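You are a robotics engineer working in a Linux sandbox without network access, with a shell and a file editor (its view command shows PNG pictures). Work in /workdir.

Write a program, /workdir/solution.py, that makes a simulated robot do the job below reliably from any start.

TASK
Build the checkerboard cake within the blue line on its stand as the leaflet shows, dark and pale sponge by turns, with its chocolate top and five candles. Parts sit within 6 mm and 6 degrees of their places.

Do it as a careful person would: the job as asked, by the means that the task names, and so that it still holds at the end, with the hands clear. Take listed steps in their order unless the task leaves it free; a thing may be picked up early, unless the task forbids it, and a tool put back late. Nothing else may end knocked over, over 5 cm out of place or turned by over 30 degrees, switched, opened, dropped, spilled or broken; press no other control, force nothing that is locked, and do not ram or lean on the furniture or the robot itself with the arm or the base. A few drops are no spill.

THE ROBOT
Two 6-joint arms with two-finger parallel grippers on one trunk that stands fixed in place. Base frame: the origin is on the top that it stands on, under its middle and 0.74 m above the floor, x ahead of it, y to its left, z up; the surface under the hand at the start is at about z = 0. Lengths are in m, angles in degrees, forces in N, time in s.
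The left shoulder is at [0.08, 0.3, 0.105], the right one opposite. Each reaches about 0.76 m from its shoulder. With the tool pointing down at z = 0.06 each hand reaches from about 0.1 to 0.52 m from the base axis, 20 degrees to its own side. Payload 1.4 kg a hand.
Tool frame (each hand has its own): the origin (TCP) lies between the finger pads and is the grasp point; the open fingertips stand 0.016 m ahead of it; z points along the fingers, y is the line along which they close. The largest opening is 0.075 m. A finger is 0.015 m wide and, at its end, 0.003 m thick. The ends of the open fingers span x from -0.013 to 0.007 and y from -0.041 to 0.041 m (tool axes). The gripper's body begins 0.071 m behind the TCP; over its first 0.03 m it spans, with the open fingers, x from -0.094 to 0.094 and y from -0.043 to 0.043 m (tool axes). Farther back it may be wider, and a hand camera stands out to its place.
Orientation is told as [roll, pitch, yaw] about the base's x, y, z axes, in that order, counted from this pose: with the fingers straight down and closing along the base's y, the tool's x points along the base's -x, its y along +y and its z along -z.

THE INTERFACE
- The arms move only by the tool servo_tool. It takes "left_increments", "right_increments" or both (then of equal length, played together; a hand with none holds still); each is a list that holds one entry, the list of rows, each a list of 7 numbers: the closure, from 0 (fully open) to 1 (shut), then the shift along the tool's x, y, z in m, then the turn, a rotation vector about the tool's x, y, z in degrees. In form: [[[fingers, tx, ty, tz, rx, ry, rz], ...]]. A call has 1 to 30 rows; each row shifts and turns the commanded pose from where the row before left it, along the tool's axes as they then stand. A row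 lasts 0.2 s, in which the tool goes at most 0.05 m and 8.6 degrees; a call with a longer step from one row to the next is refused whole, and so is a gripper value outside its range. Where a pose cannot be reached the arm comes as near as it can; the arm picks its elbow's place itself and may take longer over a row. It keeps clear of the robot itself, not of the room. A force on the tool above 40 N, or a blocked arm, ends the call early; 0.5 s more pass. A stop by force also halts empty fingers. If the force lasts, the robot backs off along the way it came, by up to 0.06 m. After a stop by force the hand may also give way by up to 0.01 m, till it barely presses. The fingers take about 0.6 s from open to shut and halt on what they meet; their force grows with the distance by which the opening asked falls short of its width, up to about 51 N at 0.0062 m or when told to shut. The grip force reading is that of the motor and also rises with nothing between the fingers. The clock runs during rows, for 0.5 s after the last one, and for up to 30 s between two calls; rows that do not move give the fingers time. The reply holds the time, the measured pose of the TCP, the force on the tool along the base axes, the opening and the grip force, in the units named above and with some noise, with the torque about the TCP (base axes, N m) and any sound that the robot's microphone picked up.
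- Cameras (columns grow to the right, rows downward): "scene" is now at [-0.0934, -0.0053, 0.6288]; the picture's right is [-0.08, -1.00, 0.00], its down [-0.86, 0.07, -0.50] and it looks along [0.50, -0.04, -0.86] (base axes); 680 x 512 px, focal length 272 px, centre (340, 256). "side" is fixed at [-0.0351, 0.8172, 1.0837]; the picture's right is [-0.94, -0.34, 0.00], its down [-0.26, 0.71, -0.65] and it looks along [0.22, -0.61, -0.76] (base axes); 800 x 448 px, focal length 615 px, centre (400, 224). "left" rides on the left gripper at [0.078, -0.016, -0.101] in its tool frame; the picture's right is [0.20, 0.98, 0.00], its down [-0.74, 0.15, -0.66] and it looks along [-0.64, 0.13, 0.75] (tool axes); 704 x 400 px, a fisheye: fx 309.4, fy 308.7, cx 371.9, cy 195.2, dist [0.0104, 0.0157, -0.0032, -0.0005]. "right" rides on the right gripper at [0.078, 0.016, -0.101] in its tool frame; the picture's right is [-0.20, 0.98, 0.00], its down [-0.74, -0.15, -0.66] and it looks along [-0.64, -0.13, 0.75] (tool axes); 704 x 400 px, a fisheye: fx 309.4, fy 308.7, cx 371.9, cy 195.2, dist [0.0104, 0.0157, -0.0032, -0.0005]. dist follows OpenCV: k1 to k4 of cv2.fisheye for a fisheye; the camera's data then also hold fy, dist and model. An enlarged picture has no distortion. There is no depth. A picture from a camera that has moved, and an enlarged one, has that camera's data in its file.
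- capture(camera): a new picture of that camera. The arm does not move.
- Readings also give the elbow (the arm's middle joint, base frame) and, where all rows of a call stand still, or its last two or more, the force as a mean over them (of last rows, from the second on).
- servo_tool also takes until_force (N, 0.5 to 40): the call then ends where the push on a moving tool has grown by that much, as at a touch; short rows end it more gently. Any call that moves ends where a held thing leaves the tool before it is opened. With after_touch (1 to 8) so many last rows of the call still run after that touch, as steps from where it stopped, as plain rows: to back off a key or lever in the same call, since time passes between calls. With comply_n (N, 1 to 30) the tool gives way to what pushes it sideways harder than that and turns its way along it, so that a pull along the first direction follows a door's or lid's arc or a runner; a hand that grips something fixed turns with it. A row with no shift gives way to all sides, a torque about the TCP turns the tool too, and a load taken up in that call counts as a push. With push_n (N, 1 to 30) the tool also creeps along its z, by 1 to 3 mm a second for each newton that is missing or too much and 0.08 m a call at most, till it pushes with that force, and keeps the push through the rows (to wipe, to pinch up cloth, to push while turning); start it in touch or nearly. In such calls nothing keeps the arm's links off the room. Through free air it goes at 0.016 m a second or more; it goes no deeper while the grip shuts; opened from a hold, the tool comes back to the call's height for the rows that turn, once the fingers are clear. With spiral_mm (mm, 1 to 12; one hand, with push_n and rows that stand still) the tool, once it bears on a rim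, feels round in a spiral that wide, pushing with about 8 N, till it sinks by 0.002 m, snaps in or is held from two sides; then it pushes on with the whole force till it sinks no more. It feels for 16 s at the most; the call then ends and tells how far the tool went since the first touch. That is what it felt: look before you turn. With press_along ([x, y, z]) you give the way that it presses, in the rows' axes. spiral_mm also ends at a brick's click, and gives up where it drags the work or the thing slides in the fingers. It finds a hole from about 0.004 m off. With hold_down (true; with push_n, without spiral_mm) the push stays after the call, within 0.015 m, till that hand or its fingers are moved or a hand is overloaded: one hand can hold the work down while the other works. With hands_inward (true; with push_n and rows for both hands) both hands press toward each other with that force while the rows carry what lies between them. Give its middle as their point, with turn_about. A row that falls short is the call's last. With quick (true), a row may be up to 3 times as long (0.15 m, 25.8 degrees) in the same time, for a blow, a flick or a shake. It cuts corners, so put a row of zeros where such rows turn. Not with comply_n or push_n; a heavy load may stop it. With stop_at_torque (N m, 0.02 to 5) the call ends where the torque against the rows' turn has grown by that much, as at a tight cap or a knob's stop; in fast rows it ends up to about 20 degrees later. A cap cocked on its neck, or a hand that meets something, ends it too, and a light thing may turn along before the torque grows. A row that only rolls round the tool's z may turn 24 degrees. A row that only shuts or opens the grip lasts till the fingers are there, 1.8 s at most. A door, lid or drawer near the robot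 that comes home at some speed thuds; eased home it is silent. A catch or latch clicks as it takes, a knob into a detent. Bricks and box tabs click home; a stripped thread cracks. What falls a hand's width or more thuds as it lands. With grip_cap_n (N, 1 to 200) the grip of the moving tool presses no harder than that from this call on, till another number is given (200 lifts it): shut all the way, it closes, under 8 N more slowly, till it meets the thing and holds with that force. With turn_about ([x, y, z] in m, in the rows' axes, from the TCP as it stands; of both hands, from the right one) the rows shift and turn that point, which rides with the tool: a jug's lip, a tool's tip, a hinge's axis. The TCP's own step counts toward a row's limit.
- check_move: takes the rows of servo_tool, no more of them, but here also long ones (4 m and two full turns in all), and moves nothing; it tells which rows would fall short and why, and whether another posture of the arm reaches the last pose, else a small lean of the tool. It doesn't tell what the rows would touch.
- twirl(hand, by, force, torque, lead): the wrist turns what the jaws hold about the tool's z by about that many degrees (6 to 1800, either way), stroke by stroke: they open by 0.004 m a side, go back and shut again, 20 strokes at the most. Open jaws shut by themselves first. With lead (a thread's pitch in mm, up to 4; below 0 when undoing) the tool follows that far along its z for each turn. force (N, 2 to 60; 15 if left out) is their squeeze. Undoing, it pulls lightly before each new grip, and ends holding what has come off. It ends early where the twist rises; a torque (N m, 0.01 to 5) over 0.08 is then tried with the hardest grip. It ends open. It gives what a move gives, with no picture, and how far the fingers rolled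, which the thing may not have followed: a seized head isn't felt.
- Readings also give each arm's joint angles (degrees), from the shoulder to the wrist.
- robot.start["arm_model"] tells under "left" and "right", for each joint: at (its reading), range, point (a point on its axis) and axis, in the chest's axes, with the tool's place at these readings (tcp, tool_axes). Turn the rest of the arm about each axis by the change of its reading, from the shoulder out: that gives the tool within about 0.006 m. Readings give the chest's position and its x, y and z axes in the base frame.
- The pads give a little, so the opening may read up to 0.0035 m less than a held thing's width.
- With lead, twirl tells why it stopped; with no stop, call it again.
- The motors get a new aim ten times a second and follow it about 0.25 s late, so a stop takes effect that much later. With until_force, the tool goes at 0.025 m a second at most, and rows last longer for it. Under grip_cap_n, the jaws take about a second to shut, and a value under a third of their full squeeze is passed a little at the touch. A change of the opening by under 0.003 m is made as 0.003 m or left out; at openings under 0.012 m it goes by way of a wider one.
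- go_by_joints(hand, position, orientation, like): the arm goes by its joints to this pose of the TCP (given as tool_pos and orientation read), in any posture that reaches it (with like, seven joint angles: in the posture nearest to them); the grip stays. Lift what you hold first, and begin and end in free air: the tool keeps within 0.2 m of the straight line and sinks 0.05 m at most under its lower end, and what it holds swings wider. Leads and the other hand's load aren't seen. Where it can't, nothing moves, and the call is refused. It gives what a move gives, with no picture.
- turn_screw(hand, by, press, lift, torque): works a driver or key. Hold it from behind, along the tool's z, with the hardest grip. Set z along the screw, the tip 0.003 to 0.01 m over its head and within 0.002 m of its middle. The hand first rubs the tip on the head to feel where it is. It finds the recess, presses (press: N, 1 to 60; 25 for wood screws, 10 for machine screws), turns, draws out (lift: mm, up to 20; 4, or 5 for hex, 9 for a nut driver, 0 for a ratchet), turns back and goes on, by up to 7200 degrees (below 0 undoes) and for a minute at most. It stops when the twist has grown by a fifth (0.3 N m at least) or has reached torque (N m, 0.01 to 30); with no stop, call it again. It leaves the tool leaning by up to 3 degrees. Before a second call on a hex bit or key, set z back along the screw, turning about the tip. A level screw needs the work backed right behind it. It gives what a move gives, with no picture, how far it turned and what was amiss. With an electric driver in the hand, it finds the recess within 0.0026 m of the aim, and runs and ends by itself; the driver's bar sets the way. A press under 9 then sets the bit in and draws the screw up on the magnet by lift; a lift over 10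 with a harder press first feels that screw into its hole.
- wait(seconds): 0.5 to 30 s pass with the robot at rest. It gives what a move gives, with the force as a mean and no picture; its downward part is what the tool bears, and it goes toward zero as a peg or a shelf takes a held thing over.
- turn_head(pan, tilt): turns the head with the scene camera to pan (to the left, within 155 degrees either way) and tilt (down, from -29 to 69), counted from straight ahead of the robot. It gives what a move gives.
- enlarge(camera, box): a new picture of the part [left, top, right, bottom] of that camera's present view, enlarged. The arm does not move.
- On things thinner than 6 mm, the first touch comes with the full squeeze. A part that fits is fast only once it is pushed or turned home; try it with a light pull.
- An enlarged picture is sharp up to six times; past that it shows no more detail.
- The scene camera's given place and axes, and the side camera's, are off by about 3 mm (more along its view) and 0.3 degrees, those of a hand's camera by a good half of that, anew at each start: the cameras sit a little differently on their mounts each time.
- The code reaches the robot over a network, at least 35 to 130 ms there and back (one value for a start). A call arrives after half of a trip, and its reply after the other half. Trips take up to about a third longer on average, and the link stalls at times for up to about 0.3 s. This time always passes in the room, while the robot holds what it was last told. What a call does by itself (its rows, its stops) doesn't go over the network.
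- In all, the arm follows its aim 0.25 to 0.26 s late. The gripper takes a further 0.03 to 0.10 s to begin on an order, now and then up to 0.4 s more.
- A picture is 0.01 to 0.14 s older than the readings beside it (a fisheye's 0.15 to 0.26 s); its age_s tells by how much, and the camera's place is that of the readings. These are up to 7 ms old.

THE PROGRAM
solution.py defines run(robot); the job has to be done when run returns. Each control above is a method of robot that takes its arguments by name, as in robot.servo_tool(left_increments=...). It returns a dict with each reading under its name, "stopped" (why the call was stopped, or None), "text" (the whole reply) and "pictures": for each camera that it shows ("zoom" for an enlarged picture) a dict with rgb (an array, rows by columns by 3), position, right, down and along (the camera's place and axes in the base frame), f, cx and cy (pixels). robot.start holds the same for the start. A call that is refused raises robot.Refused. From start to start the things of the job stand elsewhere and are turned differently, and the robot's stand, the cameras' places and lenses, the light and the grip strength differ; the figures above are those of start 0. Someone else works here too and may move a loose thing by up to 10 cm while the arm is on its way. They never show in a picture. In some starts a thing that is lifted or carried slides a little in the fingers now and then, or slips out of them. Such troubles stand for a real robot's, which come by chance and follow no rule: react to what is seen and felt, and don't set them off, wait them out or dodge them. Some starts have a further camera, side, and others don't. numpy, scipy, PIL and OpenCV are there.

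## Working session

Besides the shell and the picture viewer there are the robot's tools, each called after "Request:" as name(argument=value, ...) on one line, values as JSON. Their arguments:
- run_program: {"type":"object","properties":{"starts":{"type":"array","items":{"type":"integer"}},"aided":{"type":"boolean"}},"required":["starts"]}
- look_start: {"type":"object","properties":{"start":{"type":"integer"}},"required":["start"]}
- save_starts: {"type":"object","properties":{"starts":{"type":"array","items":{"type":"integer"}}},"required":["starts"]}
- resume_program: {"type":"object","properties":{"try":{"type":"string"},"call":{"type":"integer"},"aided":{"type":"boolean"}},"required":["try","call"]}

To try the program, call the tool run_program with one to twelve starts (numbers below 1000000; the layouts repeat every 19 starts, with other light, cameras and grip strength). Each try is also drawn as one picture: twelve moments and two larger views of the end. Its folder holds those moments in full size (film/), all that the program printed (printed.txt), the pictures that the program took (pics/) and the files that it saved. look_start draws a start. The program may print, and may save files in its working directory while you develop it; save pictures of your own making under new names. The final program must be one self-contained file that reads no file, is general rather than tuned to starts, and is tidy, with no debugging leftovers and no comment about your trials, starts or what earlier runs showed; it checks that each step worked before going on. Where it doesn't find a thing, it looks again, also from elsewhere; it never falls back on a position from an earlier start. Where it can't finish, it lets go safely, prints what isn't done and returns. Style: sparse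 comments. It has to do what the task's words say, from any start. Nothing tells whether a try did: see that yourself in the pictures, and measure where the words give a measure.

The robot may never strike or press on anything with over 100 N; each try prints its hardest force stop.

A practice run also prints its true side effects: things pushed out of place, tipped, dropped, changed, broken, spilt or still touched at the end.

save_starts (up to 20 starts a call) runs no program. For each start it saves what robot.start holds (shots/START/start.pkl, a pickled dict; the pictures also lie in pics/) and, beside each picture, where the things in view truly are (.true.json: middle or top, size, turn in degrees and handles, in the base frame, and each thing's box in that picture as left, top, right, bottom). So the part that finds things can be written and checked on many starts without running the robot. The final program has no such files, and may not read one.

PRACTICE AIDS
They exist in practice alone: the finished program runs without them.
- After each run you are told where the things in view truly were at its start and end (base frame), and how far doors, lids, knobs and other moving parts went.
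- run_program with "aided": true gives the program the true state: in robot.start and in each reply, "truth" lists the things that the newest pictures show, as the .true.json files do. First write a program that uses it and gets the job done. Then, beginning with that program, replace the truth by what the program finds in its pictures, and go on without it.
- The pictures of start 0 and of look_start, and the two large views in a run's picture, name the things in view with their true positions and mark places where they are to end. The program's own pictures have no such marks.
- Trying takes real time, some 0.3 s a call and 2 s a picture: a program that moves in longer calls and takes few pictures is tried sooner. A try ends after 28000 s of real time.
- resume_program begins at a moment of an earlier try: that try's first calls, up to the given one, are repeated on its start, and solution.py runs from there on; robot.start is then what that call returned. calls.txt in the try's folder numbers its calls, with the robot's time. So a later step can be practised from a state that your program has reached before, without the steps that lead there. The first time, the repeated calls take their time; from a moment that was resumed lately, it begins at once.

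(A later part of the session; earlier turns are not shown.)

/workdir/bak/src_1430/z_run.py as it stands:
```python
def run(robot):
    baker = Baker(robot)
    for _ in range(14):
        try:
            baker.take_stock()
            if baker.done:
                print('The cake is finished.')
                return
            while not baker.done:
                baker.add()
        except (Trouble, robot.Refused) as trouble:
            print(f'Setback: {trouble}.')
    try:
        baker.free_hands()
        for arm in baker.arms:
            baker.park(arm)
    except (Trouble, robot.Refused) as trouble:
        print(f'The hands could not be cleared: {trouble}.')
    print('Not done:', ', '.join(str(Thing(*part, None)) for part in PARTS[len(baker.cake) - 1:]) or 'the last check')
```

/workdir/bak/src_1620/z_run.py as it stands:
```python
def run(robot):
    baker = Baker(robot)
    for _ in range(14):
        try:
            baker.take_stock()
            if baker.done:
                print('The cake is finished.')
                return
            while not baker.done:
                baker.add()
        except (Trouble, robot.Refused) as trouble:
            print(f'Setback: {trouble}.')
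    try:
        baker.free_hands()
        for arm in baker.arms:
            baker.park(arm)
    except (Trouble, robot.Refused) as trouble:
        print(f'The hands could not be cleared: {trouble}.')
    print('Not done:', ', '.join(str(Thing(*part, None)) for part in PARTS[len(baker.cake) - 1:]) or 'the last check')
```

```bash
cd /workdir; cat src/d_table.py
```

```text
# ---------------------------------------------------------------- the table

LAYERS = [[('large', a), ('small', b), ('round', a)] for a, b in (('dark', 'pale'), ('pale', 'dark'), ('dark', 'pale'))]
PARTS = [*LAYERS[0], *LAYERS[1], *LAYERS[2], ('top', 'dark')] + [('candle', None)] * 5


class Table:
    """Keeps the map of the table and moves the arms over it."""

    def __init__(self, robot):
        self.robot = robot
        self.arms = [Arm(robot, side) for side in ('right', 'left')]
        self.head = robot.start['pictures']['scene']
        self.gain = white_balance(View(self.head), 0.)
        self.cake = [Thing('stand', None, Pose([0.42, -0.15, PLATE_Z]))]
        self.fixed = [Thing('post', None, Pose(p)) for p in (0 * UP, *(arm.foot for arm in self.arms))]
        self.loose, self.stray = [], None
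        # The board is laid out around the place where the stand is first seen, and reaches as far as the parts lie.
        self.home, self.ends = None, []

    @property
    def stand(self):
        return self.cake[0]

    def others(self, *skip):
        return [thing for thing in self.loose + self.cake if thing not in skip]

    def room(self, points, *skip):
        """The least distance of these points from the board, the leaflet and all things but the skipped ones."""
        x, _, z = points.T
        middle = (self.home or self.stand.pose).p[0]
        gaps = [z.min(), np.hypot(np.maximum(middle - 0.21 - x, 0), np.maximum(z - BOARD_Z, 0)).min(),
                (middle + np.minimum(0.13 + 0.55 * z, 0.2) - x).min()]
        for thing in self.others(*skip) + self.fixed:
            near = points[norm(points[:, :2] - thing.pose.p[:2]) < thing.radius + 0.08]
            gaps += [thing.gap(near).min()] if len(near) else []
        return min(gaps)

    def travel(self, arm, goal, margin=0.02):
        """Takes the hand to these joint angles, over whatever lies between."""
        points = arm.points(arm.width)
        if arm.held:
            points = np.vstack([points, arm.held.hull()])
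        low = min(arm.tool(q).p[2] for q in (arm.aim, goal))
        best = None
        for level in np.arange(low, 0.32, 0.015):
            ends = [arm.raised(q, level) for q in (arm.aim, goal)]
            count = int(abs(ends[1] - ends[0]).max() / 2) + 2
            gap = min(self.room(arm.tool(q).at(points)) for q in np.linspace(*ends, count))
            if best is None or gap > best[0]:
                best = gap, ends
            if gap >= margin + 0.015 * bool(arm.held):
                break
        arm.play(arm.steps([*best[1], goal], 0.02 if arm.held else 0.035))

    def park(self, arm, swing=40., reach=0.27):
        """Holds the hand high, turned outward by `swing` degrees."""
        swing *= np.sign(arm.foot[1])
        pose = Pose(arm.foot, turn(UP * np.radians(swing))) * Pose([reach, 0, 0.23], attitude(0, 38))
        goal = arm.solve(pose, -2)
        if abs(goal - arm.aim).max() > 6:
            self.travel(arm, goal, 0.04 if self.home else 0.15)

    def scene(self, centre, span):
        """An enlarged picture from the head of the place within `span` of `centre`."""
        ray = centre - self.head['position']
        self.robot.turn_head(pan=float(heading(ray)), tilt=float(min(angle(ray, ray * [1, 1, 0]), 68)))
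        half = min(self.head['f'] * span / norm(ray), 330)
        cx, cy = self.head['cx'], self.head['cy']
        box = [int(v) for v in (cx - half, cy - 0.75 * half, cx + half, cy + 0.75 * half)]
        view = View(self.robot.enlarge(camera='scene', box=box)['pictures']['zoom'], self.gain)
        view.cover([block for arm in self.arms for block in arm.blocks()])
        return view

    def missing(self):
        wanted = PARTS[len(self.cake) - 1:]
        for thing in self.loose:
            wanted.remove((thing.kind, thing.tone))
        return wanted

    def inspect(self, arm, point, twist=0.):
        """A picture of this point from the hand, held well above it."""
        ray = (point - arm.foot) * [1, 1, 0]
        height = max(0.16, max(thing.hull()[:, 2].max() for thing in self.cake) + 0.07)
        for reach in np.arange(np.clip(norm(ray) - 0.035, 0.28, 0.45), 0.2, -0.02):
            for lean in range(16, 50, 4):
                goal = arm.solve(Pose(arm.foot + unit(ray) * reach + height * UP, attitude(heading(ray) + twist, lean)))
                if goal is not None:
                    self.travel(arm, goal, 0.035)
                    return arm.look()[0]
        raise Trouble(f'the {arm.side} hand cannot get a view')

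    def fit_cake(self, views, place, hiding=(), shift=0.005):
        """Fits the outside of the cake, thought to stand level at this place, to the pictures."""
        level, from_hand = Pose(place) * self.stand.pose.inverse(), views[0].dist is not None
        outer, inner = [], list(hiding)
        for thing in self.cake:
            fitted = thing.kind in ('stand', 'large') or thing.kind == 'top' and from_hand
            (outer if fitted else inner).append(thing.put(level * thing.pose))
        return Fit(views, outer, inner, shift, 0.7)

    def move_cake(self, pose, first=0):
        """Records a new pose for one part of the cake, which takes the later ones along."""
        motion = pose * self.cake[first].pose.inverse()
        for thing in self.cake[first:]:
            thing.pose = motion * thing.pose

    def close_up(self):
        return self.scene(self.stand.pose.p + 0.055 * UP, 0.155)

    def sight_cake(self, aside=0., quality=0.4, count=80):
        """One look for the stand from the head. Gives the picture and the stand's pose, or None."""
        centre = np.array([0.38, self.stand.pose.p[1] + aside, PLATE_Z])
        view = self.scene(centre, 0.28)
        places = [self.stand.pose.p] + [p for _, p in candidates(view, 'stand', None, centre, 0.25, PLATE_Z, 3)]
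        fit = max((self.fit_cake([view], place, shift=0.015) for place in places),
                  key=lambda fit: fit.quality * (fit.count > count))
        note('  stand', fit.quality, fit.count, fit.pose.p * 1e3, miss(fit.things[0]))  #dev
        return view, levelled(fit.pose, view.eye, PLATE_Z) if fit.quality > quality and fit.count > count else None

    def find_cake(self):
        """Finds the stand, and what is on it, moving the arms out of the line of sight if need be."""
        for swing in (40, 0, -30):
            for arm in self.arms:
                self.park(arm, swing)
            for aside in (0, 0.3, -0.3, 0.6):
                view, pose = self.sight_cake(aside)
                if pose:
                    self.move_cake(pose)
                    self.gain, self.home = white_balance(view, pose.p[1]), self.home or pose
                    return
        raise Trouble('the stand is nowhere to be seen')

    def scan(self, centre):
        """The loose parts in one picture from the head, as (score, thing)."""
        view = self.scene(centre, 0.28)
        view.cover([thing.hull() for thing in self.cake + [self.stray] if thing])
        found = []
        for kind, tone in set(PARTS[len(self.cake) - 1:]):
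            if kind == 'candle':
                for score, thing in upright_candles(view, centre, 0.25, RACK_Z):
                    fit = fit_part([view], thing, self.cake, 0.002, 1.)
                    note('  candle?', thing.pose.p * 1e3, score, fit.quality, fit.count)  #dev
                    found += [(100 * score, thing)] * bool(fit.quality > 0.4 and fit.count > 20)
                continue
            for fit in detect(view, kind, tone, centre, 0.25, [BOARD_Z], self.cake):
                pose = fit.pose
                if angle(pose.axis, UP) < 5:
                    pose = levelled(pose, view.eye, BOARD_Z if pose.p[0] > self.home.p[0] - 0.232 else 0.)
                if self.room(pose.p[None] + 0.03 * UP) > 0 and abs(fit.pose.p[2] - 0.015) < 0.035:
                    found.append((fit.quality * fit.count * (2 if kind == 'round' else 1), fit.things[0].put(pose)))
        return found

    def survey(self):
        """Maps the loose parts anew, moving the arms out of the line of sight till all have been seen well."""
        self.loose, found = [], [(1e4, self.stray)] * bool(self.stray)
        for arm in self.arms:
            self.park(arm)
        rounds = [(None, 0, 0, y) for y in (0, 0.3, -0.3)]
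        rounds += [(arm, *place, np.sign(arm.foot[1]) * 0.3) for arm in self.arms for place in ((-50, 0.42), (0, 0.27))]
        for index, (arm, swing, reach, y) in enumerate(rounds):
            if arm:
                self.park(arm, swing, reach)
            self.loose = []
            found += self.scan(np.array([0.32, self.stand.pose.p[1] + y, 0.02]))
            weakest = 1000
            for score, thing in sorted(found, key=lambda f: -f[0]):
                apart = all(norm((thing.pose.p - other.pose.p)[:2]) > 0.7 * max(thing.radius + other.radius, 0.03)
                            for other in self.loose)
                if apart and (thing.kind, thing.tone) in self.missing():
                    self.loose.append(thing)
                    weakest = min(weakest, score)
            note('survey', index, len(self.missing()), weakest)  #dev
            if not self.missing() and weakest > 60:
                break
        for arm in self.arms:
            self.park(arm)
        self.ends = self.ends or sorted(thing.pose.p[1] for thing in self.others())
        self.fixed += [Thing('holder', None, thing.pose) for thing in self.loose if thing.kind == 'candle'
                       and all(norm(thing.pose.p - other.pose.p) > 0.01 for other in self.fixed)]
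        for t in self.loose: note(' ', t, t.pose.p * 1e3, angle(t.pose.axis, UP), miss(t))  #dev

    def calibrate(self, arm):
        """Compares what the hand's camera sees of the larger things with the map, from several poses."""
        marks = [self.stand] + [thing for thing in self.loose if thing.kind != 'candle' and thing.pose.axis[2] > 0.9999]
        large = sorted((mark for mark in marks if mark.radius > 0.06), key=lambda m: norm(m.pose.p - arm.foot))
        views = []
        for mark, twist in [(mark, twist) for mark in large[:3] for twist in (-25, 25)]:
            view = self.inspect(arm, mark.pose.p, twist)
            views.append(view)
            span = 0.025 if len(arm.sightings) > 3 else 0.06
            for thing in marks:
                if angle(thing.pose.p - view.eye, view.pose.axis) < 40:
                    feet = thing.pose.p[2] + np.array([0, -0.25, 0.25]) * span
                    fits = detect(view, thing.kind, thing.tone, thing.pose.p, span, feet, self.others(thing), 1)
                    if fits and fits[0].quality > 0.6 and fits[0].count > 50:
                        seen = view.pose.inverse() * fits[0].pose
                        arm.sightings.append((arm.q, seen, thing.pose.p, 0.006 + 3 * fits[0].spread[3:5].max()))
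                        note('  learn', thing, fits[0].quality, fits[0].count, (fits[0].pose.p - thing.pose.p) * 1e3, np.degrees(fits[0].pose.axis[:2]))  #dev
            arm.learn()
        arm.find_tips(views)
        arm.learn()
        note('calibrated', arm.side, arm.error * np.repeat([1, 1e3], [6, 3]))  #dev
        if len(arm.sightings) < 3:
            arm.sightings = []
            raise Trouble(f'the {arm.side} hand camera does not find the parts')
```

```bash
cd /workdir; sed -n 1,260p src/e_baker.py
```

```text
# ---------------------------------------------------------------- the job

Hold = namedtuple('Hold', 'height ready width asked force free')
# Height of the pads over the part's foot; opening on the way in, on the part and as asked; force; opening to let go.
# Large rings are taken by the wall, small ones from inside, and rounds by their upper half, which stays above the ring.
HOLDS = {'large': Hold(0.0085, 0.043, 0.0233, 0., 9., 0.033), 'small': Hold(0.0105, 0.012, 0.030, 0.035, 200., 0.018),
         'round': Hold(0.0195, 0.066, 0.0468, 0., 3.5, 0.053), 'top': Hold(0.0145, 0.058, 0.038, 0., 6., 0.048),
         'candle': Hold(0.048, 0.03, 0.0078, 0., 8., 0.02)}
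# Heights over a part's place: where it is lined up, then the stops on its way down. It is let go at the last.
STOPS = {'large': (0.007, -0.001), 'small': (0.033, 0.016, 0.001), 'round': (0.031, 0.016), 'top': (0.008, -0.003),
         'candle': (0.025, 0.01, 0.003)}
EASE = {'large': (0., 0.002), 'small': (0., 0.002), 'round': (0.0015, 0.00066), 'top': (0., 0.002), 'candle': (0.0006, 0.0012)}
SOFT = ('large', 'round', 'top')
NESTED = ('small', 'round', 'candle')
LIFT = 0.04
LEVEL = np.array([0.002, 0.002, 1e-5])
SPINS = np.arange(-180, 180, 12)
Plan = namedtuple('Plan', 'cost arm thing grip')


class Baker(Table):
    """Plans the grips and moves the parts."""

    def __init__(self, robot):
        super().__init__(robot)
        self.tries, self.failed = 0, []

    def grips(self, kind):
        """Tool poses that hold this kind of part, in the part's axes, each with its cost."""
        for lean in range(-24 if kind == 'small' else 0, 48, 4):
            for side in (np.mean(SPONGE[kind]) * np.array([1, -1]) if kind == 'large' else [0]):
                yield Pose([0, side, HOLDS[kind].height], attitude(0, lean)) * Pose(-PAD), ((lean - 12) / 14) ** 2

    def approach(self, arm, thing, pose, grip, spins, width, watched=False):
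        """The easiest spin of the grip about the thing at this pose, as (cost, grip), or None."""
        options, points, spare = [], arm.points(max(width, HOLDS[thing.kind].width)), -1 if arm.held else 3
        if thing.kind == 'small':
            points = points[(norm(grip.at(points)[:, :2]) > thing.radius) | (grip.at(points)[:, 2] > LAYER)]
        for spin in spins:
            tool = pose.spun(spin) * grip
            if abs(wrap(heading(tool.axis - tool.R[:, 0]) - heading(pose.p - arm.foot))) < 110:
                joints = [arm.solve(tool, spare), arm.solve(tool.shifted(LIFT * pose.axis), spare - 1.5)]
                if joints[0] is not None and joints[1] is not None:
                    parallax = angle(pose.p - self.head['position'], pose.p - tool.at(arm.lens.p))
                    cost = ((joints[0][4:] / [25, 60]) ** 2).sum() + 2 * ramp(joints[0][2], 65, 35)
                    cost += 3 * sum(norm(tool.p - other.p) < 0.03 and norm(turn_vector(tool.R.T @ other.R)) < 0.45
                                    for other in self.failed if not arm.held)
                    options.append((cost + 2 * watched * ramp(parallax, 28, 8), tool, joints))
        best = None
        for cost, tool, joints in sorted(options, key=lambda option: option[0]):
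            if best and cost > best[0]:
                break
            play = min(leeway(q) for q in joints)
            cost += 8 * ramp(self.room(tool.shifted(0.01 * UP).at(points), thing), 0.011, 0.002) ** 2
            cost += 6 * ramp(play, 0.02, 0.008) ** 2
            if (not best or cost < best[0]) and play > 0.008 and self.room(tool.at(points), thing) > 0.001:
                best = cost, pose.inverse() * tool
        return best

    def arrival(self, arm, thing, grip, goal):
        """The easiest way to stand at the goal with the thing in this grip, as (cost, grip), or None."""
        spins = np.arange(5) * 72 if thing.kind == 'top' else SPINS
        return self.approach(arm, thing, goal, grip, spins, HOLDS[thing.kind].free, thing.kind != 'small')

    def overhang(self, thing):
        """The shift that gets a thing out from under the stand's plate."""
        away = (thing.pose.p - self.stand.pose.p) * [1, 1, 0]
        depth = PLATE_R + thing.radius + 0.006 - norm(away)
        return unit(away) * max(depth, 0) * (thing.pose.p[2] < PLATE_Z - LAYER)

    def plan(self, thing, goal):
        """The easiest way to bring the thing to this goal in one go."""
        plans = [Plan(np.inf, None, thing, None)]
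        for arm in self.arms:
            for grip, cost in self.grips(thing.kind):
                pick = self.approach(arm, thing, thing.pose, grip, SPINS, HOLDS[thing.kind].ready)
                place = pick and self.arrival(arm, thing, pick[1], goal.shifted(0.008 * unit(goal.p - arm.foot)))
                if place:
                    cost += pick[0] + place[0] + (not arm.sightings) + 2 * self.overhang(thing).any()
                    plans.append(Plan(cost, arm, thing, pick[1]))
        return min(plans, key=lambda plan: plan.cost)

    def free_spots(self, thing, apart=0.03):
        """Places on the board where the thing would fit, the nearest and roomiest first."""
        rows = self.home.p[0] + np.arange(thing.radius - 0.2, 0.04, 0.01)
        grid = ground_points(rows, np.arange(self.ends[0], self.ends[-1] + 0.005, 0.01), BOARD_Z).reshape(-1, 3)
        gaps = np.min([norm((grid - other.pose.p)[:, :2]) - other.radius for other in self.others(thing) + self.fixed], 0)
        gaps -= thing.radius
        spots = []
        for i in np.argsort(norm(grid - thing.pose.p) + 6 * np.maximum(0.03 - gaps, 0)):
            if gaps[i] > 0.005 and all(norm(grid[i] - spot.p) > apart for spot in spots):
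                spots.append(Pose(grid[i]))
        return spots

    def route(self, thing, goal):
        """The easiest way to the goal, as (cost, plan, the spot where the thing is put down on the way, or None)."""
        direct = self.plan(thing, goal)
        routes = [(direct.cost, direct, None)]
        for spot in self.free_spots(thing, 0.07)[:10] if direct.cost > 6 else []:
            first = self.plan(thing, spot)
            if first.arm:
                pose, thing.pose = thing.pose, spot
                routes.append((first.cost + self.plan(thing, goal).cost + 3, first, spot))
                thing.pose = pose
        return min(routes, key=lambda route: route[0])

    def locate(self, arm, thing, tilt, first=False):
        """Measures a thing where it is expected."""
        guess, shift = thing, 0.003 if thing.kind == 'candle' else 0.008
        views = arm.look(*[thing] * (thing.kind == 'candle' and not first))
        if thing.kind == 'candle' and first:
            for _, seen in upright_candles(views[0], thing.pose.p, 0.02, thing.pose.p[2])[:1]:
                guess = seen
        fit = fit_part(views, guess, self.others(thing), shift, tilt)
        note('  locate', thing, fit.quality, fit.count, (fit.pose.p - thing.pose.p) * 1e3, np.degrees(fit.pose.axis[:2]), fit.spread[:3] * 1e3, miss(fit.things[0]))  #dev
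        if fit.quality < 0.45 or fit.count < 25:
            raise Trouble(f'the {thing} is not where it was')
        R = align(thing.pose.axis, fit.pose.axis) @ thing.pose.R
        thing.pose = fit.pose if thing.kind == 'top' else Pose(fit.pose.p, R)

    def watch(self, arm, *also):
        """Pictures of the held part. A candle is too slim to be measured without enlarging."""
        return arm.look(*[arm.load, *also] * (arm.held.kind == 'candle'))

    def check_hold(self, arm, views, first=False, sunk=False):
        """Measures how the thing sits in the fingers, in which it may have slid or swung.

        Too little is seen of a part that has sunk into its hole to search for it: it is only followed.
        """
        kind = arm.held.kind
        good = 0.6 if kind in ('top', 'candle') else 0.7

        def attempt(change, shift, tilt, wind=True):
            held = arm.held.put(arm.pose * Pose(PAD) * change * Pose(-PAD) * arm.held.pose)
            return fit_part(views, held, self.others(), shift, tilt, arm.pose, arm.squash, wind)

        steady = kind in ('round', 'candle') and not first
        fit = attempt(Pose(0 * UP), *((0.0006, 2.) if steady else (0.002, 4.)), first)
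        if not sunk and (fit.quality < good or norm(fit.pose.p - arm.load.pose.p) > (0.0008 if steady else 0.002)):
            sag = -0.005 * arm.pose.R[2]
            droop = np.array([np.sign(arm.held.pose.p[1]), 0, 0] if kind == 'large' else [0, 1, 0])
            angles = (0, 10, 25, 45, 70, 90) if kind == 'large' else (0, 8, -8, 20, -20, 35, -35)
            fits = [attempt(Pose(sag * (a == 0 or kind == 'large'), turn(np.radians(a) * droop)), 0.003, 8.) for a in angles]
            note('  slid?', fit.quality, fit.count, [(round(f.quality, 2), int(f.count)) for f in fits])  #dev
            best = max(fits, key=lambda fit: fit.quality ** 2 * fit.count)
            fit = best if best.quality ** 2 * best.count > 1.15 * fit.quality ** 2 * fit.count else fit
        note('  held', fit.quality, fit.count, (arm.pose.local(fit.pose.p) - arm.held.pose.p) * 1e3, np.degrees(fit.pose.axis[:2]), fit.spread[:3] * 1e3, arm.width * 1e3, fit.squash, miss(fit.things[0]))  #dev
        if (fit.quality < 0.5 * good or fit.count < 15) and not (sunk and kind == 'round'):
            raise Trouble(f'the {arm.held} is not seen in the hand')
        arm.held.pose, arm.squash = arm.pose.inverse() * fit.pose, fit.squash

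    def holding(self, arm):
        width = HOLDS[arm.held.kind].width
        return 0.026 < arm.width < 0.0335 if arm.held.kind == 'small' else 0.6 * width - 0.0012 < arm.width < width + 0.004

    def reach_for(self, arm, thing, grip):
        """Brings the open fingers around the thing."""
        tilt = 6. if thing.kind == 'small' or thing.pose.axis[2] < 0.9999 else 1.5 if thing.kind == 'candle' else 0.7
        arm.closure = 1 - HOLDS[thing.kind].ready / OPEN
        self.travel(arm, arm.reach((thing.pose * grip).shifted(LIFT * thing.pose.axis)))
        _, stand = self.sight_cake(quality=0.6, count=50)
        if stand and norm(stand.p - self.stand.pose.p) > 0.025:
            raise Trouble('the stand has been moved')
        self.locate(arm, thing, tilt, True)
        self.failed.append(thing.pose * grip)
        for height in (0.026, 0, 0):
            arm.settle((thing.pose * grip).shifted(height * thing.pose.axis), 0.0012 + height / 20)
            self.locate(arm, thing, tilt)
            off = norm(arm.pose.p - thing.pose.at(grip.p))
            if off < 0.0025:
                break
        if off > (0.007 if thing.kind == 'small' else 0.005):
            raise Trouble(f'the fingers are not around the {thing}')
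        self.failed.pop()

    def pick(self, arm, thing, grip):
        hold = HOLDS[thing.kind]
        self.reach_for(arm, thing, grip)
        arm.fingers(hold.asked, hold.force)
        note('  gripped', arm.width * 1e3, Log.me.last[arm.side + '_grip_force'])  #dev
        self.loose.remove(thing)
        self.stray = None
        arm.held, arm.bias = thing.put(arm.pose.inverse() * thing.pose), np.zeros(3)
        arm.squash = min(arm.width / hold.width, 0.92) if thing.kind in SOFT else None
        if not self.holding(arm):
            raise Trouble(f'the fingers missed the {thing}')
        if self.overhang(thing).any():
            arm.move(arm.tool(arm.aim).shifted(self.overhang(thing) + 0.003 * UP), 0.004)
        arm.move(arm.tool(arm.aim).shifted(0.03 * thing.pose.axis))
        self.check_hold(arm, self.watch(arm), True)
        pad, meant = arm.held.pose.local(PAD), grip.at(PAD)
        note('  slid', (norm(pad[:2]) - norm(meant[:2])) * 1e3, (pad[2] - meant[2]) * 1e3)  #dev
        if np.hypot(norm(pad[:2]) - norm(meant[:2]), pad[2] - meant[2]) > 0.008 and thing.kind != 'candle':
            raise Trouble(f'the {thing} has slid in the fingers')

    def release(self, arm):
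        """Lets go, backs off and returns the thing at the pose where it was left."""
        thing = arm.load
        arm.fingers(HOLDS[thing.kind].free)
        self.back_off(arm)
        return thing

    def back_off(self, arm):
        arm.held = None
        arm.play(arm.steps([arm.raised(arm.aim, arm.pose.p[2] + h) for h in (0.018, 0.035)], 0.012))

    def set_down(self, arm, spots):
        """Puts the held thing on the first of these spots that the hand can reach, as level as it can."""
        grip = arm.held.pose.inverse()
        tilt = align(UP, arm.load.pose.axis)
        for share in (0, 0.3, 0.6, 1):
            for spot in spots:
                thing = arm.held.put(Pose(spot.p, turn(share * turn_vector(tilt))))
                goal = thing.pose.shifted((spot.p[2] - thing.hull()[:, 2].min()) * UP)
                way = self.arrival(arm, arm.held, grip, goal.shifted(0.003 * UP))
                if way:
                    self.travel(arm, arm.reach((goal * way[1]).shifted(0.03 * UP)))
                    with suppress(Trouble):
                        self.check_hold(arm, self.watch(arm))
                    arm.ease((spot.p[2] - arm.load.hull()[:, 2].min()) * UP, pace=0.003)
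                    thing = self.release(arm)
                    self.loose.append(thing.put(Pose(np.r_[thing.pose.p[:2], spot.p[2]], align(thing.pose.axis, UP) @ thing.pose.R)))
                    return
        raise Trouble(f'there is no place to put the {arm.held} down')

    def sockets(self):
        """The candles' places, the farthest first."""
        ray = min((self.home.p - arm.foot for arm in self.arms), key=norm)
        return [Pose(self.cake[10].pose.at(hole - HOLE_DEPTH * UP), self.stand.pose.R) for hole in HOLES[np.argsort(-HOLES @ ray)]]

    def goal(self):
        """Where the next part belongs."""
        index, level = len(self.cake) - 1, self.stand.pose.R
        kind = PARTS[index][0]
        if kind == 'candle':
            return next(s for s in self.sockets() if all(norm(s.p - candle.pose.p) > 0.02 for candle in self.cake[11:]))
        if kind in ('small', 'round'):
            return Pose(self.cake[-1].pose.p, level)
        return self.stand.pose * Pose(index // 3 * LAYER * UP)

    def check_cake(self, views, hiding):
        """Measures where the cake is, and where the part that takes the next one lies within it."""
        fit = self.fit_cake(views, self.stand.pose.p, hiding)
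        note('  cake', fit.quality, fit.count, (fit.pose.p - self.stand.pose.p) * 1e3, np.degrees(fit.pose.axis[:2]), fit.spread[:3] * 1e3, miss(fit.things[0]))  #dev
        if fit.quality > 0.4:
            self.move_cake(fit.pose)
        elif not any(thing.kind == 'top' for thing in hiding) or fit.count > 40 * fit.quality:
            raise Trouble('the cake is not where it was')
        last = self.cake[:11][-1]
        if last.kind in ('large', 'small', 'top'):
            fit = Fit(views, [last], hiding + self.others(last), LEVEL, 0.01, COARSE[1:])
            note('  last', fit.quality, fit.count, (fit.pose.p - last.pose.p) * 1e3, 'rel', self.stand.pose.local(fit.pose.p) * 1e3, heading(fit.pose.R[:, 0]), fit.spread[:3] * 1e3, miss(fit.things[0]))  #dev
            if fit.quality > 0.4:
                self.move_cake(fit.pose, self.cake.index(last))

    def top_layer(self):
        """The sponges that are open to view."""
        return self.cake[(len(self.cake) - 2) // 3 * 3 + 1:] if 1 < len(self.cake) < 11 else []

    def seat(self, view):
```

```bash
cd /workdir; sed -n 260,520p src/e_baker.py; cat src/z_run.py
```

```text
    def seat(self, view):
        """Adds the next part to the cake if the picture shows it in its place."""
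        kind, tone = PARTS[len(self.cake) - 1]
        goal, nested = self.goal(), kind in NESTED
        shift = np.array([0.0003, 0.0003, 0.005] if nested else [0.004, 0.004, 0.0006])
        fit = fit_part([view], Thing(kind, tone, goal), self.others(), shift, 3.)
        off = goal.local(fit.pose.p)
        askew = max(angle(fit.pose.axis, goal.axis), abs(heading(goal.R.T @ fit.pose.R[:, 0])) * (kind == 'top'))
        self.cake.append(fit.things[0].put(Pose(goal.at(off * [1, 1, 0]), align(fit.pose.axis, goal.axis) @ fit.pose.R)))
        shares = [colour_share(view, part, self.others(part)) for part in self.top_layer()]
        note('  seat', fit.quality, fit.count, off * 1e3, askew, np.array(shares) * 100, miss(fit.things[0]))  #dev
        placed = norm(off) < (0.004 if nested else min(0.0024 + 0.0004 * self.tries, 0.0042)) and askew < (6 if nested else 3)
        if placed and fit.quality > (0.25 if nested else 0.5) and min(shares, default=1) > 0.9:
            self.tries, self.failed = 0, []
            return True
        self.cake.pop()
        return False

    def find_place(self, views, load):
        """Where the pictures show the place for this held part."""
        self.check_cake(views, [load])
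        if load.kind == 'candle':
            fit = Fit(views[-1:], [Thing('hole', None, self.goal())], [load, *self.cake[11:]], LEVEL / 2, 0.01, FINE[2:])
            note('  hole', fit.quality, fit.count, (fit.pose.p - self.goal().p) * 1e3)  #dev
            if fit.quality > 0.5 and fit.count > 20:
                return fit.pose
        return self.goal()

    def measure(self, arm, sunk=False):
        """The poses of the held part and of its place, from one and the same view."""
        views = self.watch(arm, Thing('hole', None, self.goal()))
        self.check_hold(arm, views, sunk=sunk)
        load = arm.load.put(squashed(arm.pose, arm.squash or 1) * arm.load.pose)
        return arm.load.pose, self.find_place(views, load).shifted(-arm.bias)

    def cross_check(self, arm, held, goal, resting=False):
        """Corrects the place by a picture from the head, above all along the hand camera's line of sight."""
        view, record = self.close_up(), [thing.pose for thing in self.cake]
        load = arm.held.put(squashed(arm.pose, arm.squash or 1) * held)
        with suppress(Trouble):
            shift = self.find_place([view], load).p - goal.p
            seen = arm.held.put(held.shifted(shift))
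            for _ in range(2):
                fit = fit_part([view], seen, self.others(), 0.002, 0.5, arm.pose.shifted(shift), arm.squash)
                seen = fit.things[0]
            ray, sight = unit(held.p - view.eye), unit(held.p - arm.pose.at(arm.lens.p))
            across = np.eye(3) - np.outer(ray, ray)
            gap = np.r_[across @ (seen.pose.p - held.p - shift), resting * (goal.p - held.p)[2]]
            known = np.vstack([across, resting * UP])
            doubt = np.outer(sight, sight) + np.eye(3) * {'top': 1., 'large': 0.4}.get(load.kind, 0.02)
            step = doubt @ known.T @ np.linalg.solve(known @ doubt @ known.T + 0.015 * np.eye(4), gap)
            note('  cross', fit.quality, fit.count, 'gap', gap * 1e3, 'step', step * 1e3, 'parallax', angle(ray, sight), fit.squash)  #dev
            if fit.quality > 0.5 and fit.count > 25 and norm(arm.bias + step) < (0.01 if load.kind == 'top' else 0.006):
                arm.bias, goal = arm.bias + step, goal.shifted(-step)
        for thing, pose in zip(self.cake, record):
            thing.pose = pose
        return goal

    def line_up(self, arm, hover):
        kind = arm.held.kind
        within = 0.0007 if kind in ('round', 'candle') else 0.0009
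        for attempt in range(8):
            held, goal = self.measure(arm)
            if attempt == 1 and kind != 'small':
                goal = self.cross_check(arm, held, goal)
            error = goal.local(held.p) - hover * UP
            R = goal.spun(72 * round(heading(held.R[:, 0]) / 72)).R if kind == 'top' else align(held.axis, goal.axis) @ held.R
            askew = np.degrees(norm(turn_vector(held.R.T @ R)))
            note(' error', error * 1e3, askew, true_rel(arm.load, self))  #dev
            if attempt and norm(error[:2]) < within * (1 + attempt / 6) and abs(error[2]) < 0.003 and askew < 1.5 + attempt / 6:
                return held, goal
            arm.settle(Pose(goal.at(hover * UP), R) * arm.held.pose.inverse(), 0.8 * within)
        raise Trouble(f'the {arm.held} cannot be lined up')

    def lower(self, arm, held, goal, attempt):
        """Lowers the lined-up part and tells whether it can be let go there."""
        kind = arm.held.kind
        _, *stops = STOPS[kind]
        for stop in stops + 2 * stops[-1:]:
            height = stop
            if kind == 'round':
                # The fingertips must be able to open above the ring.
                tips = held.local(arm.pose.at(arm.points(arm.width)))[:, 2].min()
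                height = max(stop, LAYER + 0.004 - tips)
            arm.ease(goal.at(height * UP) - held.p, *EASE[kind])
            try:
                held, goal = self.measure(arm, kind in NESTED)
            except Trouble:
                return False
            if kind == 'top':
                # The top hides nearly all of the cake from the hand.
                goal = self.cross_check(arm, held, goal, resting=True)
            *aside, above = goal.local(held.p) - height * UP
            tilt = angle(held.axis, goal.axis)
            note(' down', (goal.local(held.p) - height * UP) * 1e3, tilt, height * 1e3, true_rel(arm.load, self))  #dev
            if norm(aside) > (0.003 if kind in NESTED else 0.0016 + 0.0006 * attempt):
                return False
            if above > 0.006 or tilt > (2.6 if kind == 'round' else 6) or height > stop + 0.004:
                return False
            if stop == stops[-1] and -0.003 < above < {'round': 0.002, 'top': 0.005}.get(kind, 0.0035):
                return True
        return False

    def confirm(self, arm, thing):
        """Looks whether the part that the hand has just left lies in its place."""
        self.tries += 1
        self.loose.append(thing)
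        view = self.inspect(arm, self.goal().p)
        self.loose.remove(thing)
        self.check_cake([view], [thing.put(self.goal())])
        if not self.seat(view):
            raise Trouble(f'the {thing} has not stayed in its place')

    def place(self, arm):
        hover, *stops = STOPS[arm.held.kind]
        goal = self.goal()
        way = self.arrival(arm, arm.held, arm.held.pose.inverse(), goal.shifted((max(stops[-1], 0) + 0.003) * UP))
        if not way:
            raise Trouble(f'the {arm.held} cannot be put in its place as it is held')
        self.travel(arm, arm.reach((goal * way[1]).shifted((hover + 0.018) * UP)))
        for attempt in range(4):
            if self.lower(arm, *self.line_up(arm, hover), attempt):
                return self.confirm(arm, self.release(arm))
            lift = hover + 0.004 - self.goal().local(arm.load.pose.p)[2]
            arm.move(arm.tool(arm.aim).shifted(max(lift, 0.005) * UP))
        raise Trouble(f'the {arm.held} does not go down into its place')

    def prepare(self, plan, goal):
        """Gets the other arm out of the way and tells whether the plan stands, which it does not after a calibration."""
        if not plan.arm:
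            raise Trouble(f'no {plan.thing} is within reach')
        for arm in self.arms:
            if arm is not plan.arm:
                near = max(p[1] * np.sign(arm.foot[1]) for p in (plan.thing.pose.p, goal.p)) > 0.2
                self.park(arm, 90 if near else 40)
        if plan.arm.sightings:
            return True
        self.calibrate(plan.arm)
        return False

    def jammed(self, thing):
        aside = norm(self.goal().local(thing.pose.at(LAYER / 2 * UP))[:2])
        return thing.kind in ('small', 'round') and aside < 0.008 and angle(thing.pose.axis, UP) > 6

    def nudge(self, thing):
        """Presses lightly on the high edge of a part that is jammed askew in its ring, so that it drops in."""
        shift = (0.009 - thing.radius) * unit(thing.pose.axis * [1, 1, 0]) + 0.02 * UP
        mark = Thing('round', thing.tone, self.goal().shifted(shift))
        self.loose.remove(thing)
        plan = self.plan(mark, mark.pose)
        self.loose.append(thing)
        note('PLAN nudge', plan.cost, shift * 1e3)  #dev
        if self.prepare(plan, mark.pose):
            arm, plan.arm.closure = plan.arm, 1.
            self.travel(arm, arm.reach((mark.pose * plan.grip).shifted(LIFT * UP)))
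            self.check_cake(arm.look(), [thing])
            arm.settle((self.goal() * Pose(shift) * plan.grip).shifted(0.026 * UP), 0.002)
            arm.ease(-0.026 * UP)
            self.back_off(arm)
            self.loose.remove(thing)
            self.stray = None
            self.confirm(arm, thing)

    def add(self):
        """Fetches the next part and puts it in its place, or on a spot from where it can be put there."""
        if self.stray and self.jammed(self.stray) and self.tries < 4:
            return self.nudge(self.stray)
        part = Thing(*PARTS[len(self.cake) - 1], self.goal())
        goal = part.pose.shifted(max(STOPS[part.kind][-1], 0) * UP)
        things = [self.stray] if self.stray else [thing for thing in self.loose if str(thing) == str(part)]
        if not things:
            raise Trouble(f'no {part} is to be seen')
        cost, plan, spot = min((self.route(thing, goal) for thing in things), key=lambda route: route[0])
        note('PLAN', plan.thing, plan.arm and plan.arm.side, cost, 'lean', plan.arm and angle(plan.grip.axis, -UP), spot and spot.p)  #dev
        if self.prepare(plan, goal):
            self.pick(plan.arm, plan.thing, plan.grip)
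            if spot:
                self.set_down(plan.arm, [spot])
            else:
                self.place(plan.arm)

    def free_hands(self):
        for arm in self.arms:
            if arm.held and self.holding(arm):
                self.set_down(arm, self.free_spots(arm.load))
            elif arm.held:
                self.release(arm)
            elif arm.pose.p[2] < 0.08:
                self.back_off(arm)

    def find_stray(self, view):
        """The next part, if it lies on the stand or on the cake, but not in its place."""
        kind, tone = PARTS[len(self.cake) - 1]
        goal = self.goal().p
        feet = goal[2] + LAYER * np.array([0.5, 1] if kind in NESTED else [0])
        for fit in detect(view, kind, tone, goal, 0.08, feet, self.cake, 3, 12.):
            thing = fit.things[0]
            note('  stray?', fit.quality, fit.count, (fit.pose.p - goal) * 1e3, angle(fit.pose.axis, UP), miss(thing))  #dev
            if abs(fit.pose.p[2] - feet[0]) < 0.03 and (kind == 'top' or colour_share(view, thing, self.cake) > 0.8):
                flat = angle(fit.pose.axis, UP) < 4 and abs(fit.pose.p[2] - feet[-1]) < 0.015
                return thing.put(levelled(fit.pose, view.eye, feet[-1])) if flat else thing

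    def review(self):
        """Compares the record of the cake with a close picture from the head."""
        view = self.close_up()
        self.loose, self.stray = [], None
        with suppress(Trouble):
            self.check_cake([view], [])
        self.move_cake(levelled(self.stand.pose, view.eye, PLATE_Z))
        if len(self.cake) > 10:
            candles = [Thing('candle', None, socket) for socket in self.sockets()]
            note('  review', [round(float(blue_share(view, c)), 2) for c in candles], self.top_offset * 1e3)  #dev
            self.cake[11:] = [candle for candle in candles if blue_share(view, candle) > 0.25]
            if self.cake[11:] or self.top_offset < 0.005:
                return
            self.cake.pop()
        if self.seat(view):
            return
        self.stray = self.find_stray(view)
        for part in self.top_layer():
            share = colour_share(view, part, self.others(part) + [self.stray] * bool(self.stray))
            note('  review', part, share)  #dev
            if share < 0.5 and not self.stray:
                del self.cake[self.cake.index(part):]
                self.stray = self.find_stray(view)
                break

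    def take_stock(self):
        """Frees the hands and finds out how things stand."""
        self.free_hands()
        self.find_cake()
        self.review()
        if not self.done:
            self.survey()

    @property
    def top_offset(self):
        return norm(self.stand.pose.local(self.cake[10].pose.p)[:2])

    @property
    def done(self):
        return len(self.cake) > len(PARTS)
def run(robot):
    baker, rounds = Baker(robot), []
    while len(rounds) < 30 and rounds.count(len(baker.cake)) < 7:
        try:
            baker.take_stock()
            if baker.done:
                print('The cake is finished.' if baker.top_offset < 0.006 else 'Not done: the top has slid off centre.')
                return
            while not baker.done:
                baker.add()
        except (Trouble, robot.Refused) as trouble:
            print(f'Setback: {trouble}.')
        rounds.append(len(baker.cake))
    try:
        baker.free_hands()
        for arm in baker.arms:
            baker.park(arm)
    except (Trouble, robot.Refused) as trouble:
        print(f'The hands could not be cleared: {trouble}.')
    print('Not done:', ', '.join(str(Thing(*part, None)) for part in PARTS[len(baker.cake) - 1:]) or 'the last check')
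```

```bash
cd /workdir; cat dev/x_probe.py; cat dev/ev.py | head -40; cat build.py; cat dev/t27.py
```

```text
@guarded
def run(robot):
    robot = Log(robot)
    b = Baker(robot); right, left = b.arms
    def probe(arm, poses):
        poses = [forward(arm.sent).shifted(arm.foot)] + poses
        steps = [a.inverse() * c for a, c in zip(poses, poses[1:])]
        rows = [[0.85, *s.p.tolist(), *np.degrees(turn_vector(s.R)).tolist()] for s in steps]
        r = robot.check_move(**{f'{arm.side}_increments': [rows]})
        return r
    right.closure = left.closure = 0.85
    b.park(left); b.park(right, 0, 0.27)
    out = []
    for lean in (0, -15, -30, -45):
        for yaw in (0, 45, 90, -45, -90):
            for side in (0, 1):
                if side and (not yaw or not lean): continue
                R = attitude(yaw, lean) if not side else turn(np.radians([0, -lean, 0])) @ attitude(yaw, 0)
                xs = np.arange(0.25, 0.115, -0.005)
                r = probe(right, [Pose([0.27, -0.3, 0.12], R)] + [Pose([x, -0.3, 0.035], R) for x in xs])
                out.append(('R', lean, yaw, side, {k: v for k, v in r.items() if k != 'pictures'}))
    for swing, reach in ((40, 0.27), (60, 0.42), (90, 0.42), (115, 0.42)):
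        b.park(right, swing, reach)
        for lean in (36, 44):
            for yaw in (-95, -80, -65):
                R = attitude(yaw, lean)
                xs = np.arange(0.25, 0.115, -0.005)
                r = probe(left, [Pose([0.33, 0, 0.2], attitude(-45, 40)), Pose([0.25, -0.25, 0.1], R)] + [Pose([x, -0.3, 0.03], R) for x in xs])
                out.append(('L', swing, reach, lean, yaw, {k: v for k, v in r.items() if k != 'pictures'}))
    pickle.dump(out, open('probe.pkl', 'wb'))
import pickle,glob
def events(run):
    ev=[];f=open(glob.glob(f'/workdir/runs/{run}')[0]+'/log.pkl','rb')
    try:
        while True: ev.append(pickle.load(f))
    except EOFError: pass
    return ev
def calls(run): return [e for e in events(run) if not e[1].startswith('note')]
import glob, sys, re, os
parts = [open(f).read().strip('\n') for f in sorted(glob.glob('/workdir/src/[a-y]_*.py'))]
mode = sys.argv[1] if len(sys.argv) > 1 else 'final'
if mode == 'final':
    text = '\n\n\n'.join(parts + [open('/workdir/src/z_run.py').read().strip('\n')]) + '\n'
    text = ''.join(l for l in text.splitlines(True) if not l.rstrip().endswith('#dev'))
else:
    text = '\n\n\n'.join(parts + [open('/workdir/dev/hooks.py').read(), open(f'/workdir/dev/{mode}.py').read()])
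    if len(sys.argv) > 2:
        import pickle, base64
        f = open(glob.glob(f'/workdir/runs/{sys.argv[2]}*/log.pkl')[0], 'rb'); states = []
        try:
            while True:
                e = pickle.load(f)
                if e[1] == 'note:state': states.append((e[0], e[2]['state']))
        except EOFError: pass
        print([(n, len(s['cake']) - 1) for n, s in states])
        text += f'RESUME = {base64.b64encode(pickle.dumps(dict(states)[int(sys.argv[3])]))!r}\n'
text = text.replace('__MOST__', os.environ.get('MOST', '8')).replace('__UNTIL__', os.environ.get('UNTIL', '99'))
open('/workdir/solution.py', 'w').write(text)
compile(text, 'solution.py', 'exec'); print(mode, text.count('\n'), 'lines')
from lib import *
arm=Arm(Fake(1),'right'); left=Arm(Fake(1),'left')
B=np.vstack([box((-.085,-.01),(-.035,0,.035),(-.05,-.1,-.15)),[[.07,.02,-.11]]])
def seg(X,a,b):
    t=np.clip(((X-a)*(b-a)).sum(-1)/((b-a)**2).sum(-1),0,1); return norm(X-a-t[...,None]*(b-a))
def clear(q):
    X=forward(q).at(B); S=skeleton(q); return min(seg(X,0*UP,S[0]).min(),seg(X,S[0],S[1]).min())-.0645
for p,t in (([.15,-.3,0.],0),([.169,-.298,.007],9),([.183,-.316,.009],12),([.206,-.309,.013],17),([.217,-.297,.014],0),([.19,-.362,.009],12)):
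    pose=Pose(p,turn(np.radians([0,-t,0]))); print(p,t)
    for name,leans,sides,off in (('now',range(0,48,4),[0],[0]),('neg',range(-24,48,4),[0],[0]),('side10',range(-8,48,4),[-10,10],[0]),('side20',range(-8,48,4),[-20,20],[0]),('wall',range(0,48,4),[0],[-.036,.036])):
      for a in (arm,left):
        best=(-1,)
        for l in leans:
            for s in sides:
                for o in off:
                    g=Pose([0,o,.0105],attitude(0,l)@turn(np.radians([s,0,0])))*Pose(-PAD)
                    for spin in range(0,360,12):
                        tool=pose.spun(spin)*g; q=a.solve(tool,3); q2=a.solve(tool.shifted(.04*pose.axis),1.5)
                        if q is not None and q2 is not None: best=max(best,(round(min(clear(q),clear(q2))*1e3,1),l,s,o,q.round().tolist()))
        if best[0]>-1 or a is arm: print('   ',a.side,name,best)
```

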